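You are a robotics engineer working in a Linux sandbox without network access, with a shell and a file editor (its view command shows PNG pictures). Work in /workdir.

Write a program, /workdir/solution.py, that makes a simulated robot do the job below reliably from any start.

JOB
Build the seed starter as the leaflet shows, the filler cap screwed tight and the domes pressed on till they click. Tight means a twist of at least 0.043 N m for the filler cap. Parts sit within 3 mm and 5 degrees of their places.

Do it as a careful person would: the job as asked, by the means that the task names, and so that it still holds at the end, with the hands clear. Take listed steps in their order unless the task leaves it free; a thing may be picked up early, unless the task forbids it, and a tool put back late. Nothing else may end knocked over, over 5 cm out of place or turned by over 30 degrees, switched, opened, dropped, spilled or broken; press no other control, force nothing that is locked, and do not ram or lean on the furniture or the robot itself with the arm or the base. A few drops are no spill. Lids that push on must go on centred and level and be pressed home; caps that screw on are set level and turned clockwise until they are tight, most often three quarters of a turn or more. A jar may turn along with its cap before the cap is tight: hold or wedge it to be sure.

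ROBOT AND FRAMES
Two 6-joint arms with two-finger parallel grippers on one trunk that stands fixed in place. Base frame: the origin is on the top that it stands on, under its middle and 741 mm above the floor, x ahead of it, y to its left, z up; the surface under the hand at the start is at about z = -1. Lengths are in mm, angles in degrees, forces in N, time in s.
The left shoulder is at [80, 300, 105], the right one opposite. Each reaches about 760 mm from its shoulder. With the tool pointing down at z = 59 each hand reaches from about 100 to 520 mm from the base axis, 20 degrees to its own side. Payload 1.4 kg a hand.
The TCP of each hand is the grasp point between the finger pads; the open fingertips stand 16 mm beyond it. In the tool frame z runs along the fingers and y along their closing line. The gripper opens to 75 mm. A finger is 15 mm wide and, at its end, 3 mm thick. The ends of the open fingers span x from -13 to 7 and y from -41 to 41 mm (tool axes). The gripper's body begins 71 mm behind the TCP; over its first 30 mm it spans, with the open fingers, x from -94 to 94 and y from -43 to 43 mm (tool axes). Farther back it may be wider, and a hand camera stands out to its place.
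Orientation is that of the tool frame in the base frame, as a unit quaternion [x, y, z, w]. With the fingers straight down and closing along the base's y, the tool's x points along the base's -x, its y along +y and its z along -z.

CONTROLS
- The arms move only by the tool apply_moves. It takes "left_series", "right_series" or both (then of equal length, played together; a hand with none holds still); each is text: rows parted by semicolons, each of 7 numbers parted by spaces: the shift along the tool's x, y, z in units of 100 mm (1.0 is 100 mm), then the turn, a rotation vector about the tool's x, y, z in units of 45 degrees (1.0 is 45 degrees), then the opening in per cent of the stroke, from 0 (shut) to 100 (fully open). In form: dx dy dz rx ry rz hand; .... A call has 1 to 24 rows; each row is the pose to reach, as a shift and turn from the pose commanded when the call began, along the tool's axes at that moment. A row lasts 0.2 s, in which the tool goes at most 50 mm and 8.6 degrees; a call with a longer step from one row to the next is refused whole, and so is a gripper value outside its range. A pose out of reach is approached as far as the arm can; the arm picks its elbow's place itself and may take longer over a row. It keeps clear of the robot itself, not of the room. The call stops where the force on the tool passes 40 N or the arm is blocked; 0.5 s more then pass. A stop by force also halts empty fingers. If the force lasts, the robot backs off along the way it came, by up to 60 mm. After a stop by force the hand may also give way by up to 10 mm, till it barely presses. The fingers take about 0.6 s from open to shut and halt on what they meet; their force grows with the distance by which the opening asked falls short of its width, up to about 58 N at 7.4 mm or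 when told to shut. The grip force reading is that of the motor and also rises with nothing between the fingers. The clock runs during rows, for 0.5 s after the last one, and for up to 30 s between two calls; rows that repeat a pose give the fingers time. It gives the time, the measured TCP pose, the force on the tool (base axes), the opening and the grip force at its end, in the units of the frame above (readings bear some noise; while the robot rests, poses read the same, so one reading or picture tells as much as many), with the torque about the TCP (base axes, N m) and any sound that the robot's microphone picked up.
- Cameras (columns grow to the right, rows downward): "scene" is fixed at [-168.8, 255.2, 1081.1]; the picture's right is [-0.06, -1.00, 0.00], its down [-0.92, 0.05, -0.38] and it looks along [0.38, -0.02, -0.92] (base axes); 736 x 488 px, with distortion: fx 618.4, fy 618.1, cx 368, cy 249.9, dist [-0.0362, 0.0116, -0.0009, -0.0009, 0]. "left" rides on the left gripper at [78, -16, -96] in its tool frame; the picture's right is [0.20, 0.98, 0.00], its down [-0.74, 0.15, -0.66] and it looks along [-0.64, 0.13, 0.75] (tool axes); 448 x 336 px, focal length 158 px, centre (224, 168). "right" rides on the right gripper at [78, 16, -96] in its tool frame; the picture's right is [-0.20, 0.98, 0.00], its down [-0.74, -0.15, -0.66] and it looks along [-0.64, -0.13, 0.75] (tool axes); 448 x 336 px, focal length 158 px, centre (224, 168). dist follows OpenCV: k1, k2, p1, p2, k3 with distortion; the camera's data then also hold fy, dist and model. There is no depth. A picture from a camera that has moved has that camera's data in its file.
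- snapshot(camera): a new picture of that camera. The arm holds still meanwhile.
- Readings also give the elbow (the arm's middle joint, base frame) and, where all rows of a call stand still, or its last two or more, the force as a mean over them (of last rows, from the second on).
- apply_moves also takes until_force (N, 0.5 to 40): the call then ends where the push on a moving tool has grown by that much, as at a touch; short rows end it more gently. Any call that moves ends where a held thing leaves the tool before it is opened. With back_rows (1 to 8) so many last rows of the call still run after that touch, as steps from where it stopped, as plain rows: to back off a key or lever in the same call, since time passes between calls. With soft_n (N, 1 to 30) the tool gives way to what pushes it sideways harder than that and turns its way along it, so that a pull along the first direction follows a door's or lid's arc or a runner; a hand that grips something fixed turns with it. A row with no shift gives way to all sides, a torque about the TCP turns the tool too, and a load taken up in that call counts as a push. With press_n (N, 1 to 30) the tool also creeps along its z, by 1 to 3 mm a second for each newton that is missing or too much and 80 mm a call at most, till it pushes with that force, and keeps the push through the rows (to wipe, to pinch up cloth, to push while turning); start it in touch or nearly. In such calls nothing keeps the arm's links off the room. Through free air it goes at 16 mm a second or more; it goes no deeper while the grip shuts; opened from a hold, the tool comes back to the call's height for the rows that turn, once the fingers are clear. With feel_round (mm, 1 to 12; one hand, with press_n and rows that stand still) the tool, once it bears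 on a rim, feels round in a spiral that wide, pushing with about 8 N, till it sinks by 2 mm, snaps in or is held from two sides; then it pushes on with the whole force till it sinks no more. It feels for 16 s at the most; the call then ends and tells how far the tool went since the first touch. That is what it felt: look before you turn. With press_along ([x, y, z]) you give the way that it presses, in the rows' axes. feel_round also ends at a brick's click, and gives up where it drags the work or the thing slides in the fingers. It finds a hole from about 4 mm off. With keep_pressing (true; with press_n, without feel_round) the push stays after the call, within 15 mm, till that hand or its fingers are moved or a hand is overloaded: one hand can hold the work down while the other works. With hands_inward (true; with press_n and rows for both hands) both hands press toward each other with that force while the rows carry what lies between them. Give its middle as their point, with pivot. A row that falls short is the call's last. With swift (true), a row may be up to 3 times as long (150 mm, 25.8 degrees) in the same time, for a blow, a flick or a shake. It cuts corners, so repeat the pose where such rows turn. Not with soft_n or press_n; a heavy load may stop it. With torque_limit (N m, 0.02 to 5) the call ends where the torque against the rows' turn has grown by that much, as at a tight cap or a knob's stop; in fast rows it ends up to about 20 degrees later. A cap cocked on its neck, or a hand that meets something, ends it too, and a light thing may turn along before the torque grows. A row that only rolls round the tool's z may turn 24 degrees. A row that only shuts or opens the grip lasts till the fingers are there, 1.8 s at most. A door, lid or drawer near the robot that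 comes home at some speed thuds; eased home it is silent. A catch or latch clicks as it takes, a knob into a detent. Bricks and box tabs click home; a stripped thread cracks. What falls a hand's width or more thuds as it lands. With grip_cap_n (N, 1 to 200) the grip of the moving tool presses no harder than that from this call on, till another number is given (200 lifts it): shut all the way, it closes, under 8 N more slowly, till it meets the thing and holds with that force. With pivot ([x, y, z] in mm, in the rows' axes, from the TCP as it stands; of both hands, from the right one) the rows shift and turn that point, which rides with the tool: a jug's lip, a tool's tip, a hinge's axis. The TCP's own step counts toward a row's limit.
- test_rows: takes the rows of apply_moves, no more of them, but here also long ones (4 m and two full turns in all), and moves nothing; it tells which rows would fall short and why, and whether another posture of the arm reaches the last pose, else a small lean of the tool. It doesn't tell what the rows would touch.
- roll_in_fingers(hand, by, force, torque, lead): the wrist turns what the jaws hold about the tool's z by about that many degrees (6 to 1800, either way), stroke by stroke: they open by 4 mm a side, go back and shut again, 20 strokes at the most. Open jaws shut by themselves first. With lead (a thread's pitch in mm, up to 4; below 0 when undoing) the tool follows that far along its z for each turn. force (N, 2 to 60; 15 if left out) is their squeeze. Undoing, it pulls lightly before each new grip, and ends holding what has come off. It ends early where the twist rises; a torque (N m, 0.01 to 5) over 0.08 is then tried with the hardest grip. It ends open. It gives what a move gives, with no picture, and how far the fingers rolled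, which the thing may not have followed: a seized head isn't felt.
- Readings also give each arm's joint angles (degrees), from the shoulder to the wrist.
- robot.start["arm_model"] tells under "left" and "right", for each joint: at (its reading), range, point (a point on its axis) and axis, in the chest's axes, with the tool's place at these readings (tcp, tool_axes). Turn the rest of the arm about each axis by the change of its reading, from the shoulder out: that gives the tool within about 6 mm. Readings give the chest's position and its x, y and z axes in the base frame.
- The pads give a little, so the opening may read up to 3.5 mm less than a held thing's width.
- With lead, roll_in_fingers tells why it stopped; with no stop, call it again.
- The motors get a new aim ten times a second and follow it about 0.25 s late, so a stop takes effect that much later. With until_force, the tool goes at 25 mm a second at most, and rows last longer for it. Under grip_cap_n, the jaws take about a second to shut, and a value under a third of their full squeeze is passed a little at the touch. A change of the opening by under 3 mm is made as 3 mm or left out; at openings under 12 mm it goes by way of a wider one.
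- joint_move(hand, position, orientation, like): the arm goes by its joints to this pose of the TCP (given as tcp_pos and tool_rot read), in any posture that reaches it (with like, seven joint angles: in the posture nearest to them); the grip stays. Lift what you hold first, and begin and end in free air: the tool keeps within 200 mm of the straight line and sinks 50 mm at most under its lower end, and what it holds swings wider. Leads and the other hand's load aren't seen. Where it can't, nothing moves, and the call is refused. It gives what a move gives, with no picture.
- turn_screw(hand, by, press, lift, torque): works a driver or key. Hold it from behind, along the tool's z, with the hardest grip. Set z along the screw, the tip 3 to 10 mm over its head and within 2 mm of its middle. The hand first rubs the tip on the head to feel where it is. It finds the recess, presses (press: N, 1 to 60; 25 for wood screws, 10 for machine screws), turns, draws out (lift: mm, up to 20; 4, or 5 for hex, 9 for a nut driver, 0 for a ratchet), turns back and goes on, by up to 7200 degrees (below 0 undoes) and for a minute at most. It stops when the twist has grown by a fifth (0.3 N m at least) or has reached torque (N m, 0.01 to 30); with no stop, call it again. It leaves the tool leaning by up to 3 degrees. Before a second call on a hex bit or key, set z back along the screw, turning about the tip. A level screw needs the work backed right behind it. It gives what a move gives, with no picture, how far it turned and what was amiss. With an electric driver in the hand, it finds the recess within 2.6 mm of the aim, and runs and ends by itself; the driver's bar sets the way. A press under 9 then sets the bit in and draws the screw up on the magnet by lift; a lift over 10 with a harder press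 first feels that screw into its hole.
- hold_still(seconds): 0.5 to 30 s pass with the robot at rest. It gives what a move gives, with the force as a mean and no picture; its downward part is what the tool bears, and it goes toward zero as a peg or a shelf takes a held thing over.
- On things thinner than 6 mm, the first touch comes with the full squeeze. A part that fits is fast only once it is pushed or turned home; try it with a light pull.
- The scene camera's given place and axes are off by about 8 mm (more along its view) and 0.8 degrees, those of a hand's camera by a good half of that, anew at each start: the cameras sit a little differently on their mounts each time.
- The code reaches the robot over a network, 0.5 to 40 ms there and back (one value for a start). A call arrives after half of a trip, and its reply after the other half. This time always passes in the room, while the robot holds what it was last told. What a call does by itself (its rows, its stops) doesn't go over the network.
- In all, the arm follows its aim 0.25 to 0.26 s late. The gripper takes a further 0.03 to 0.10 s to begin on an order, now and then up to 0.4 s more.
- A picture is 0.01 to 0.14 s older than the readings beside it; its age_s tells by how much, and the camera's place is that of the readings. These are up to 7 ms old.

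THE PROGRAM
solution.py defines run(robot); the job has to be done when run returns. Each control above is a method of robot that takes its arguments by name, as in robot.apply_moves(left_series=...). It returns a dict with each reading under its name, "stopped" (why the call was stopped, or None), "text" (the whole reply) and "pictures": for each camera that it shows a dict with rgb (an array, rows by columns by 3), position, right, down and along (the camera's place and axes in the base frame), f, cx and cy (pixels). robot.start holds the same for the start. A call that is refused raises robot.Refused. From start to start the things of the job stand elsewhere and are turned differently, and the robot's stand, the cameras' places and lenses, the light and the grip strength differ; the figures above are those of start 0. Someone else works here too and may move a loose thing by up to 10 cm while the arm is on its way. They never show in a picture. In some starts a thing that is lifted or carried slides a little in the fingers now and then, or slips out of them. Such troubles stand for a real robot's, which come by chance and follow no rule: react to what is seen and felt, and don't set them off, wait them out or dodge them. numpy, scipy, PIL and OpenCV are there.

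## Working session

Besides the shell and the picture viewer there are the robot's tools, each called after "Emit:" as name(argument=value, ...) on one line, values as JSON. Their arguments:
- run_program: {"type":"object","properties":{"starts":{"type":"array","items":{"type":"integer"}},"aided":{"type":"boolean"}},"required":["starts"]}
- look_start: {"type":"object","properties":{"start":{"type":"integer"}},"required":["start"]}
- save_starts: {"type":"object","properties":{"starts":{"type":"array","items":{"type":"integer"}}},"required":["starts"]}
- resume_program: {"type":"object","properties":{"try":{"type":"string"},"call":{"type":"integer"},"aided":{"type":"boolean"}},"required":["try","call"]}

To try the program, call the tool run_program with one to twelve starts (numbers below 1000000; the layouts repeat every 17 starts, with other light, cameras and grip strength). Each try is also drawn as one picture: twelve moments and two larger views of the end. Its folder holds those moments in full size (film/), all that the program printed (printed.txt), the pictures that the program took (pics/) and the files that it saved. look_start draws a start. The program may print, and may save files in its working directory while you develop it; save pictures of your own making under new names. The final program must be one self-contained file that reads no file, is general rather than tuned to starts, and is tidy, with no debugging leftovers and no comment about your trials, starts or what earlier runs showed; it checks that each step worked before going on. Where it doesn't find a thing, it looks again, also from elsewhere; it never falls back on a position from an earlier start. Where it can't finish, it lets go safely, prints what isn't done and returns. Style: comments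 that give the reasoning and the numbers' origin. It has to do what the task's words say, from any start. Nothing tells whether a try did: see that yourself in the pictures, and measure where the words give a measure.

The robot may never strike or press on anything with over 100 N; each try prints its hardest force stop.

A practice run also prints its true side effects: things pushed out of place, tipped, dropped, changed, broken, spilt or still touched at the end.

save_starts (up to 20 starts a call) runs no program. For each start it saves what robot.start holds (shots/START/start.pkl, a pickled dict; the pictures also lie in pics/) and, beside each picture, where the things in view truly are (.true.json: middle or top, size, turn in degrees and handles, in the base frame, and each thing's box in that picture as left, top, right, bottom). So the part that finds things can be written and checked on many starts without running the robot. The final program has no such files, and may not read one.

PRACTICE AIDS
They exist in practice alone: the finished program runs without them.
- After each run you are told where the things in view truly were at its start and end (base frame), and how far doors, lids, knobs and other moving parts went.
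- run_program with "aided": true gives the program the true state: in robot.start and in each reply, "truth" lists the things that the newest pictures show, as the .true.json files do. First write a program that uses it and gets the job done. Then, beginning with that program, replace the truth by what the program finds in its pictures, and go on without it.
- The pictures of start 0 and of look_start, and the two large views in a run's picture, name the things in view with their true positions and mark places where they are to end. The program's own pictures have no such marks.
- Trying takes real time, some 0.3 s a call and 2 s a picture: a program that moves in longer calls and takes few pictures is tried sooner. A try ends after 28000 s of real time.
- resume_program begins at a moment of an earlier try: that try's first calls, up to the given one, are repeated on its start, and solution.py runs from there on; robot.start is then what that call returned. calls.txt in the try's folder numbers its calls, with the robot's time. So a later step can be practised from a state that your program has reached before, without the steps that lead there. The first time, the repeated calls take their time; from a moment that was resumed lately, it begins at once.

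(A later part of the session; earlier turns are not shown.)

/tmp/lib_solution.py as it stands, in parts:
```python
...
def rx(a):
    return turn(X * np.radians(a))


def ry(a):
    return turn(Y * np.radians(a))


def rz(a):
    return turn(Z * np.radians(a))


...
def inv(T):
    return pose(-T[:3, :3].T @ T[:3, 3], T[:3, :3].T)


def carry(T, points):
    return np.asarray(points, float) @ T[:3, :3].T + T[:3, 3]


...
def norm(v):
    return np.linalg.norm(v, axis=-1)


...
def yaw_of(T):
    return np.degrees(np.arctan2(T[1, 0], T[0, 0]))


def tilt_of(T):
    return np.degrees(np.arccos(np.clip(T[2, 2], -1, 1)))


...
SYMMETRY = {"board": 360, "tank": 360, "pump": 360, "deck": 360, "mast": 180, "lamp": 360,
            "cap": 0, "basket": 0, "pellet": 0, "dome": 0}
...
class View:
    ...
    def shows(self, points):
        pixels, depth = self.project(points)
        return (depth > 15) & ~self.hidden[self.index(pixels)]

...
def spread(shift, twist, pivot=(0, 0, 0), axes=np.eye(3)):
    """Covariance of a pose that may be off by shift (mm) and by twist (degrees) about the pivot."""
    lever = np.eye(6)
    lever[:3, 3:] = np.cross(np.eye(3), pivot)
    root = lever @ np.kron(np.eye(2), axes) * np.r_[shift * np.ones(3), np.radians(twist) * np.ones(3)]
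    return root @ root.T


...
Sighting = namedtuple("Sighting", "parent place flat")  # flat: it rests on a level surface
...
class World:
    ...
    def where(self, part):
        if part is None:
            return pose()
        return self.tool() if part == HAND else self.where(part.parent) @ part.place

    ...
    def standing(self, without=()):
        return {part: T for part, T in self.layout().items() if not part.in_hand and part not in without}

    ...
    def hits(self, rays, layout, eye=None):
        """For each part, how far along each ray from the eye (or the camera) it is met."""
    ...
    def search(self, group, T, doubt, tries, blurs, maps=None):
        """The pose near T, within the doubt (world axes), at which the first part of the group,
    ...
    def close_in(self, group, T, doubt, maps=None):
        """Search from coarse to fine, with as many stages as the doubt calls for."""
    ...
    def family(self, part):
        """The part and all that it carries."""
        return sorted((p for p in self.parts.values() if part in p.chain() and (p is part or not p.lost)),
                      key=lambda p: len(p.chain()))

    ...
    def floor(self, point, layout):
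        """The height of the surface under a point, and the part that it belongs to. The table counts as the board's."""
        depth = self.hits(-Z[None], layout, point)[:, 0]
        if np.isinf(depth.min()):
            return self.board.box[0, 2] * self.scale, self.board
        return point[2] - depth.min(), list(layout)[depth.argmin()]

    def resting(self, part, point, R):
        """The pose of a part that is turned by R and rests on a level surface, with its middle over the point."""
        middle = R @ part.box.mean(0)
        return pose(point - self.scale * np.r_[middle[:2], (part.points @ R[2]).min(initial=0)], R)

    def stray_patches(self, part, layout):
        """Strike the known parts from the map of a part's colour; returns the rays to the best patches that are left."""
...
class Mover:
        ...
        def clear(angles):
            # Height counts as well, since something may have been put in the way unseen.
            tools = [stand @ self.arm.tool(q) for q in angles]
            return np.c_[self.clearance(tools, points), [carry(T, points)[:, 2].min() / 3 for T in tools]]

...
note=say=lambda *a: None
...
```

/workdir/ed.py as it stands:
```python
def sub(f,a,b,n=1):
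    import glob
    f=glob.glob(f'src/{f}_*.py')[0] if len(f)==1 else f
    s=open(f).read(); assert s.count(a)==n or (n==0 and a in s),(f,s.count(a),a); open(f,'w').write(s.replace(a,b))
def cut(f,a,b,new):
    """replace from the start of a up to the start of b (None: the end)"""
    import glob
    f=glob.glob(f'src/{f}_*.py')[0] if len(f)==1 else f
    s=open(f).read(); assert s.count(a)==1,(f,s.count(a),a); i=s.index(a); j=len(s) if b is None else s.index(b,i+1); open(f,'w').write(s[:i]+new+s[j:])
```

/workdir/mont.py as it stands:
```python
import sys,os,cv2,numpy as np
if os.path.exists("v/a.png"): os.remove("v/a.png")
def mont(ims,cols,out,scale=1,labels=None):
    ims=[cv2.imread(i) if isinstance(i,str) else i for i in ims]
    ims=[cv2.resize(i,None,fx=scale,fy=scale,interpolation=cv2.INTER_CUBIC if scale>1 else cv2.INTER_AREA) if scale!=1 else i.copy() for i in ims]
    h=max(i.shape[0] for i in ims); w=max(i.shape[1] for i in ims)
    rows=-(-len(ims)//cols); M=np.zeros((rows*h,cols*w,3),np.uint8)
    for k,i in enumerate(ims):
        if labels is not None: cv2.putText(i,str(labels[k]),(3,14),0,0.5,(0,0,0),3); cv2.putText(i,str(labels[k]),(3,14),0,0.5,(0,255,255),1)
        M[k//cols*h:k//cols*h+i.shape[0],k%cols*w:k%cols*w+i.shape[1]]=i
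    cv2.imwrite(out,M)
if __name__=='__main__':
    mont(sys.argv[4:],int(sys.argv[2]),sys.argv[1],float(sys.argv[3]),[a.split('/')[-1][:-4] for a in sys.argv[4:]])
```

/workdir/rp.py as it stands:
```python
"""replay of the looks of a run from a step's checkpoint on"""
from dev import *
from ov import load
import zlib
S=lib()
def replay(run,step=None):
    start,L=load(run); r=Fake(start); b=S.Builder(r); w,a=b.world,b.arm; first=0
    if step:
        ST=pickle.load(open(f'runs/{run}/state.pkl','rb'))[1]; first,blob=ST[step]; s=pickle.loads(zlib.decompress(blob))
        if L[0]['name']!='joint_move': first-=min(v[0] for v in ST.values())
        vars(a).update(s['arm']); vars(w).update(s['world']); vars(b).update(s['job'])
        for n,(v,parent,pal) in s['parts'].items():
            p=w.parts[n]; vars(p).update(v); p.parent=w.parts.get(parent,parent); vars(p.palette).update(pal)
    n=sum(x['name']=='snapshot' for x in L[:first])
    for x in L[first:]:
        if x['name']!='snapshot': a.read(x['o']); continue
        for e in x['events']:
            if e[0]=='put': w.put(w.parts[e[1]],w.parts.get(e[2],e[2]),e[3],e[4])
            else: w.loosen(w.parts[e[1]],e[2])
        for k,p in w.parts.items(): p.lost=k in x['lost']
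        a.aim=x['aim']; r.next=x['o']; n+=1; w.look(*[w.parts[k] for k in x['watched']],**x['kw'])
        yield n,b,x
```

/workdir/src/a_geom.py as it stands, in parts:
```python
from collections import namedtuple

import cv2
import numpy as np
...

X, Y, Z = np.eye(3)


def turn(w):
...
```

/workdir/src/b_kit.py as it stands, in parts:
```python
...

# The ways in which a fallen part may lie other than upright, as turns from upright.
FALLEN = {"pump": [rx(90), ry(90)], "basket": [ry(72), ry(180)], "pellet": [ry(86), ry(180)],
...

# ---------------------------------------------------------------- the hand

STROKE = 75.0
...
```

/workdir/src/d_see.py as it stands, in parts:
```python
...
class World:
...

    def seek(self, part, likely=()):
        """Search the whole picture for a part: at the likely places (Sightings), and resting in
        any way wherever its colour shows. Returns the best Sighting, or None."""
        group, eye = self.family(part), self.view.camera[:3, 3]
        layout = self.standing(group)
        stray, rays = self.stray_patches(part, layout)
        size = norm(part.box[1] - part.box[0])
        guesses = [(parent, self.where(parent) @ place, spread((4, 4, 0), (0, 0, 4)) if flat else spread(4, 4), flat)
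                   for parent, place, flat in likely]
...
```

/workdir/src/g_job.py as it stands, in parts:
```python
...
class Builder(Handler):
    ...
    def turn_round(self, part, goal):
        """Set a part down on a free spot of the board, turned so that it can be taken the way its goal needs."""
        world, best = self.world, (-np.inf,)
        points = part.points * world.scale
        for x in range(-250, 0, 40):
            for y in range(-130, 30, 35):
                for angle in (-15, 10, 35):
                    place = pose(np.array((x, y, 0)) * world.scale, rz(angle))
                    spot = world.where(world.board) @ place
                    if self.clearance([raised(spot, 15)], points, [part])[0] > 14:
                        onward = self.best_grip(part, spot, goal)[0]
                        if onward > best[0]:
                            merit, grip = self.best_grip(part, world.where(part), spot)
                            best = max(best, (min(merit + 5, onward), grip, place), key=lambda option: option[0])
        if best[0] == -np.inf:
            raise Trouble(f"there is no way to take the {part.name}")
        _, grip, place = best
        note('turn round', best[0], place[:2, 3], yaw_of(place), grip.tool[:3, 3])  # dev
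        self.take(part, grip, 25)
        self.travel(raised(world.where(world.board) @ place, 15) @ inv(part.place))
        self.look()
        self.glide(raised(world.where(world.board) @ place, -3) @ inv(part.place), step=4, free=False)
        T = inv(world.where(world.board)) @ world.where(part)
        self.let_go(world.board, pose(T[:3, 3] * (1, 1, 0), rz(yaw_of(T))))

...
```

```bash
cd /workdir && cat t8.py ed.py dev.py | head -80; grep -h 'look#1 ' runs/02*/notes.txt | cut -c1-60 | awk '{print $3}' | tr '\n' ' '; echo; grep -h -A1 "'snap'" runs/0[12]*/notes.txt | grep press | awk '{print $3}' | sort | uniq -c; python ov.py 022_start29 19 20 21 24 25 28 -z 1 -k 3
```

```text
from rp import *
import time
S.note=lambda *a: print(*[round(v,2) if isinstance(v,float) else v for v in a]) if 'guess' in a[0] else 0
for run,step,N in (('021_start24','deck',16),('021_start28','lamp',131)):
    for n,b,x in replay(run,step):
        if n==N:
            w=b.world; p=w.parts[step]; p.lost=True; t=time.time(); s=w.seek(p); print(step,S.d6(S.offset(s.place,p.place)),time.time()-t)
G=[]
S.note=lambda *a: G.append(a) if 'guess' in a[0] else 0
for n,b,x in replay(sys.argv[1]):
    w=b.world
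    if n in (2,3,4,6,7):
        out=[]
        for name in ('tank','pump','deck','cap','purple basket','orange basket','pellet 1','dome 2','mast','lamp'):
            p=w.parts[name]; G.clear(); t=time.time(); s=w.seek(p); at=S.carry(w.where(p),p.box.mean(0))
            d=S.norm(S.carry(w.where(s.parent)@s.place,p.box.mean(0))-at) if s else -1
            out.append(f"{name[:4]}:{p.shown:.0f} d{d:.0f}"+(f" t{S.tilt_of(s.place):.0f}" if s and S.tilt_of(s.place)>5 else '')+f" {max([g[-1] for g in G],default=0):.2f}")
        print(n,' | '.join(out))
    if n==7: break
def sub(f,a,b,n=1):
    import glob
    f=glob.glob(f'src/{f}_*.py')[0] if len(f)==1 else f
    s=open(f).read(); assert s.count(a)==n or (n==0 and a in s),(f,s.count(a),a); open(f,'w').write(s.replace(a,b))
def cut(f,a,b,new):
    """replace from the start of a up to the start of b (None: the end)"""
    import glob
    f=glob.glob(f'src/{f}_*.py')[0] if len(f)==1 else f
    s=open(f).read(); assert s.count(a)==1,(f,s.count(a),a); i=s.index(a); j=len(s) if b is None else s.index(b,i+1); open(f,'w').write(s[:i]+new+s[j:])
"""offline helpers"""
import glob,pickle,types,sys,cv2,numpy as np
from mont import mont
np.set_printoptions(precision=2,suppress=True,linewidth=170)
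def lib(pat='src/[a-y]_*.py'):
    src='\n\n'.join(open(f).read() for f in sorted(glob.glob(pat)))
    open('/tmp/lib_solution.py','w').write(src+'\nnote=say=lambda *a: None\ndef d6(d): return np.r_[d[:3], np.degrees(d[3:])]\n')
    sys.path.insert(0,'/tmp'); import lib_solution; return lib_solution
class Fake:
    Refused=Exception
    def __init__(s,start): s.start=start; s.next=None
    def snapshot(s,camera): return s.next
def overlay(S,w,scale=2,crop=None):
    v=w.view; im=cv2.resize(v.rgb[:,:,::-1],None,fx=scale,fy=scale,interpolation=cv2.INTER_CUBIC)
    lay=w.layout(); e,o=w.expected_edges(lay); px=v.project(e[:,0])[0]
    parts=list(lay)
    for p,k in zip(px,o):
        c=(255,255,0) if k==len(parts) else (0,0,255) if not parts[k].seen else (255,0,255) if parts[k].in_hand else (0,255,0)
        x,y=np.round((p+.5)*scale-.5).astype(int)
        if 0<=x<im.shape[1] and 0<=y<im.shape[0]: im[y,x]=c
    im=np.ascontiguousarray(im[::-1,::-1])
    if crop: im=np.ascontiguousarray(im[crop[1]*scale:crop[3]*scale,crop[0]*scale:crop[2]*scale])
    return im
def report(w):
    return ' '.join(f"{n.split()[0][:4]}{n[-1] if n[-1].isdigit() else ''}:{p.shown:.0f}/{p.edge_match:.2f}/{p.colour_match:.2f}" for n,p in w.parts.items() if p.shown>0)
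def zoom(S,w,point,half=40,scale=5,draw=True):
    v=w.view; c=np.round(v.project(np.array(point,float))[0]).astype(int)
    pad=cv2.copyMakeBorder(v.rgb[:,:,::-1],400,400,400,400,cv2.BORDER_CONSTANT)
    c=np.clip(c,-100,500)
    im=cv2.resize(pad[400+c[1]-half:400+c[1]+half,400+c[0]-half:400+c[0]+half],None,fx=scale,fy=scale,interpolation=cv2.INTER_CUBIC)
    im=np.clip(255*(im/255.)**0.75,0,255).astype('u1')
    if draw:
        lay=w.layout(); e,o=w.expected_edges(lay); parts=list(lay)
        for p,k in zip((v.project(e[:,0])[0]-c+half+.5)*scale-.5,o):
            col=(255,255,0) if k==len(parts) else (255,0,255) if parts[k].in_hand else (0,255,0)
            if abs(p).max()<3000: cv2.circle(im,tuple(np.round(p).astype(int).tolist()),1,col,-1)
    return np.ascontiguousarray(im[::-1,::-1])
0.84 0.86 0.85 0.84 0.84 0.85 0.87 0.84 0.86 0.82 0.85 0.85 0.86 0.84 0.85 0.82 0.86 0.83 
     19 15
      1 20
```

View /workdir/v/a.png

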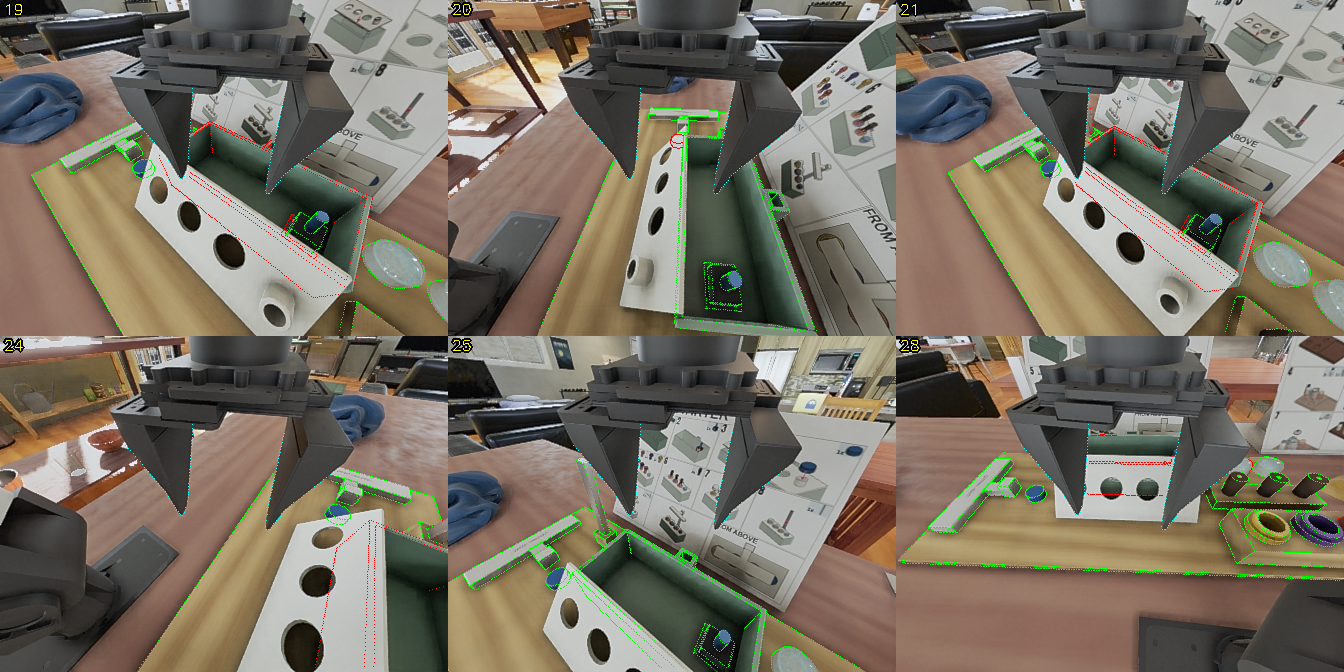

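```bash
cd /workdir && cp -r src /tmp/src_022 && cat > /tmp/e.py <<'E'
from ed import *
cut('b','# The ways in which a fallen part','\n# ---------------------------------------------------------------- the hand','''# The ways in which a fallen part may lie on a level surface other than upright, and
# those in which a long one may lean on something, as turns from upright.
FALLEN = {"pump": [rx(90), ry(90)], "basket": [ry(72), ry(180)], "pellet": [ry(86), ry(180)],
          "cap": [ry(90), ry(180)], "dome": [ry(90), ry(180)], "mast": [rx(90), ry(90)]}
LEANING = dict.fromkeys(("deck", "lamp"), [rx(-55), rx(-25), rx(25), rx(55), ry(-18), ry(18)])
LEANING["mast"] = [rx(65), rx(35)]
''')
cut('d','    def seek(self, part, likely=()):',None,'''    def guesses_on(self, ray, part, layout):
        """The ways in which a part may rest with its middle near a ray: its carrier, pose, doubt and whether it is flat."""
        eye, size = self.view.camera[:3, 3], norm(part.box[1] - part.box[0])
        behind = eye + ray * min(self.hits(ray[None], layout).min(), 1000)
        heading = rz(yaw_of(self.where(part)))
        level_ways = [np.eye(3)] + FALLEN.get(part.kind, [])
        for k, R in enumerate(level_ways + LEANING.get(part.kind, [])):
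            flat = k < len(level_ways)
            half = carry(self.resting(part, np.zeros(3), R), part.box.mean(0) * self.scale)[2]
            # Broad parts keep their heading roughly; what topples may point anywhere.
            twist = 15 if size > 210 else 100 if 1 < tilt_of(R) < 179 else SYMMETRY[part.kind] and 50
            # It rests on what lies behind it in the picture, else on the board or the table.
            for level in (behind[2], 0, self.board.box[0, 2] * self.scale) if flat else (0,):
                middle = eye + ray * (level + half - eye[2]) / ray[2]
                height, parent = self.floor(middle, layout) if flat else (0, self.board)
                if abs(height - level) < 2:
                    T = self.resting(part, np.r_[middle[:2], height], heading @ R)
                    shift, lean = (0, 0) if flat else (6, 8)
                    yield parent, T, spread((size / 5, size / 5, shift), (lean, lean, twist), middle - T[:3, 3]), flat
                    break

    def seek(self, part, likely=()):
        """Search the whole picture for a part: at the likely places (Sightings), and resting in
        any way wherever its colour shows. Returns the best Sighting, or None."""
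        group = self.family(part)
        layout = self.standing(group)
        stray, rays = self.stray_patches(part, layout)

        def fitted(parent, T, doubt, flat):
            score, T = self.close_in(group, T, doubt, {part.palette: stray})
            note('  guess', parent.name, int(tilt_of(T)), T[:3, 3], int(yaw_of(T)), flat, float(score)) if score > 0.5 else 0  # dev
            return score + 0.05 * (tilt_of(T) < 20) + 0.05 * flat, parent, T, flat  # the likelier ways win a tie

        found = [fitted(parent, self.where(parent) @ place, spread((4, 4, 0), (0, 0, 4)) if flat else spread(4, 4), flat)
                 for parent, place, flat in likely]
        found += [fitted(*guess) for ray in rays for guess in self.guesses_on(ray, part, layout)]
        # The best few may fit better still if they are propped up by something.
        for _, parent, T, _ in sorted(found, key=first_item)[-3:]:
            score, *rest = fitted(parent, T, spread(6, 8, T[:3, :3] @ part.box.mean(0)), False)
            found.append((score - 0.1, *rest))
        score, parent, T, flat = max(found + [(0, None, None, None)], key=first_item)
        return Sighting(parent, inv(self.where(parent)) @ T, flat) if score > 0.65 else None
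''')
sub('a','from collections import namedtuple\n','from collections import namedtuple\nfrom operator import itemgetter\n')
sub('a','X, Y, Z = np.eye(3)\n','X, Y, Z = np.eye(3)\nfirst_item = itemgetter(0)\n')
sub('f','key=lambda option: option[0]','key=first_item')
sub('e','key=lambda option: option[0]','key=first_item')
sub('g','key=lambda option: option[0]','key=first_item')
E
PYTHONPATH=. python /tmp/e.py; cat > t10.py <<'E'
from rp import *
import time
G=[]
S.note=lambda *a: G.append(a) if 'guess' in a[0] else 0
run,step=sys.argv[1:3]; N=list(map(int,sys.argv[3:]))
for n,b,x in replay(run,step):
    if n in N:
        w=b.world; p=w.parts[step]; G.clear(); t=time.time(); s=w.seek(p)
        print(n,f'{time.time()-t:.0f}s',s and (S.carry(w.where(s.parent)@s.place,p.box.mean(0)*w.scale).round(0),int(S.tilt_of(s.place)),int(S.yaw_of(s.place)),s.flat),[(g[2],round(g[-1],2)) for g in sorted(G,key=lambda g:-g[-1])[:6]])
    if n>=max(N): break
E
python t10.py 022_start29 deck 19 20 21 22 23 24 25 26 28
```

```text
19 3s (array([254., 439.,  51.]), 51, 0, False) [(51, 1.27), (51, 1.26), (51, 1.25), (49, 0.96), (47, 0.95), (49, 0.93)]
20 3s (array([255., 438.,  53.]), 51, 0, False) [(51, 1.18), (51, 1.17), (50, 0.97), (38, 0.96), (43, 0.94), (50, 0.93)]
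21 3s (array([254., 439.,  50.]), 51, 0, False) [(51, 1.27), (51, 1.27), (51, 1.26), (51, 1.26), (51, 1.26), (52, 1.19)]
22 3s (array([255., 438.,  50.]), 51, 0, False) [(51, 1.1), (52, 1.0), (51, 0.99), (51, 0.99), (51, 0.98), (52, 0.98)]
23 3s (array([254., 438.,  49.]), 50, 0, False) [(50, 1.03), (50, 1.01), (52, 0.95), (49, 0.85), (49, 0.83), (45, 0.82)]
24 2s (array([255., 439.,  48.]), 50, 0, False) [(51, 1.29), (51, 1.29), (50, 1.28), (51, 1.27), (53, 1.26), (50, 1.16)]
25 3s (array([255., 440.,  48.]), 51, 0, False) [(51, 1.22), (51, 1.22), (51, 1.21), (51, 1.21), (51, 1.2), (51, 1.2)]
26 3s (array([254., 439.,  49.]), 51, 0, False) [(51, 1.22), (51, 1.22), (51, 1.22), (51, 1.22), (51, 1.22), (50, 1.21)]
28 3s (array([252., 439.,  50.]), 52, 0, False) [(52, 1.19), (49, 1.19), (51, 1.19), (51, 1.19), (51, 1.19), (54, 1.19)]
```

```bash
cd /workdir && python - <<'E'
import glob,re
for d in sorted(glob.glob('runs/019*')+glob.glob('runs/02*')):
    out={}
    for l in open(d+'/notes.txt'):
        m=re.search(r'look#(\d+) \S+ (.*?)(\||$)',l)
        if not m: continue
        for n,s,e,c in re.findall(r'\s*([a-z0-9 ]+):(\d+)/([\d.]+)/([\d.]+)',m[2]):
            if float(e)<0.45 and float(c)<0.3 and int(s)>25: out.setdefault(n,[]).append(int(m[1]))
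    print(d[5:],{k:(v if len(v)<9 else (v[:4],len(v))) for k,v in out.items()})
E
grep -h ' at ' runs/02[12]*/notes.txt | awk '$2=="at"{k=$3; n=NF; s=$(n-2); e=$(n-1); c=$n; if(!(k in S)||s<S[k])S[k]=s; if(!(k in E)||e<E[k])E[k]=e; if(!(k in C)||c<C[k])C[k]=c} END{for(k in S)print k,S[k],E[k],C[k]}'; grep -h -B1 'tank is not' runs/022*/notes.txt | grep ' at '
```

```text
019_start18 {}
019_start4 {}
020_start20 {}
020_start23 {}
020_start4 {}
020_start5 {}
021_start22 {}
021_start24 {}
021_start25 {}
021_start26 {}
021_start27 {}
021_start28 {'lamp': [131]}
022_start24 {}
022_start26 {}
022_start27 {}
022_start29 {'cap': [37, 68]}
022_start30 {}
022_start31 {}
022_start32 {}
022_start33 {}
orange 142.05 0.79 0.93
cap 51.42 0.79 0.93
purple 141.51 0.78 0.99
tank 9.82 0.61 0.31
yellow 139.97 0.82 0.92
pump 87.02 0.72 0.74
pellet 53.12 0.85 0.81
deck 245.29 0.83 0.71
mast 59.79 0.78 0.50
lamp 226.04 0.68 0.61
dome 42.25 0.75 0.66
[470] at tank 14.83 0.86 0.33
[213] at tank 9.82 0.85 0.31
[207] at tank 9.92 0.83 0.39
[197] at tank 11.97 0.87 0.33
```

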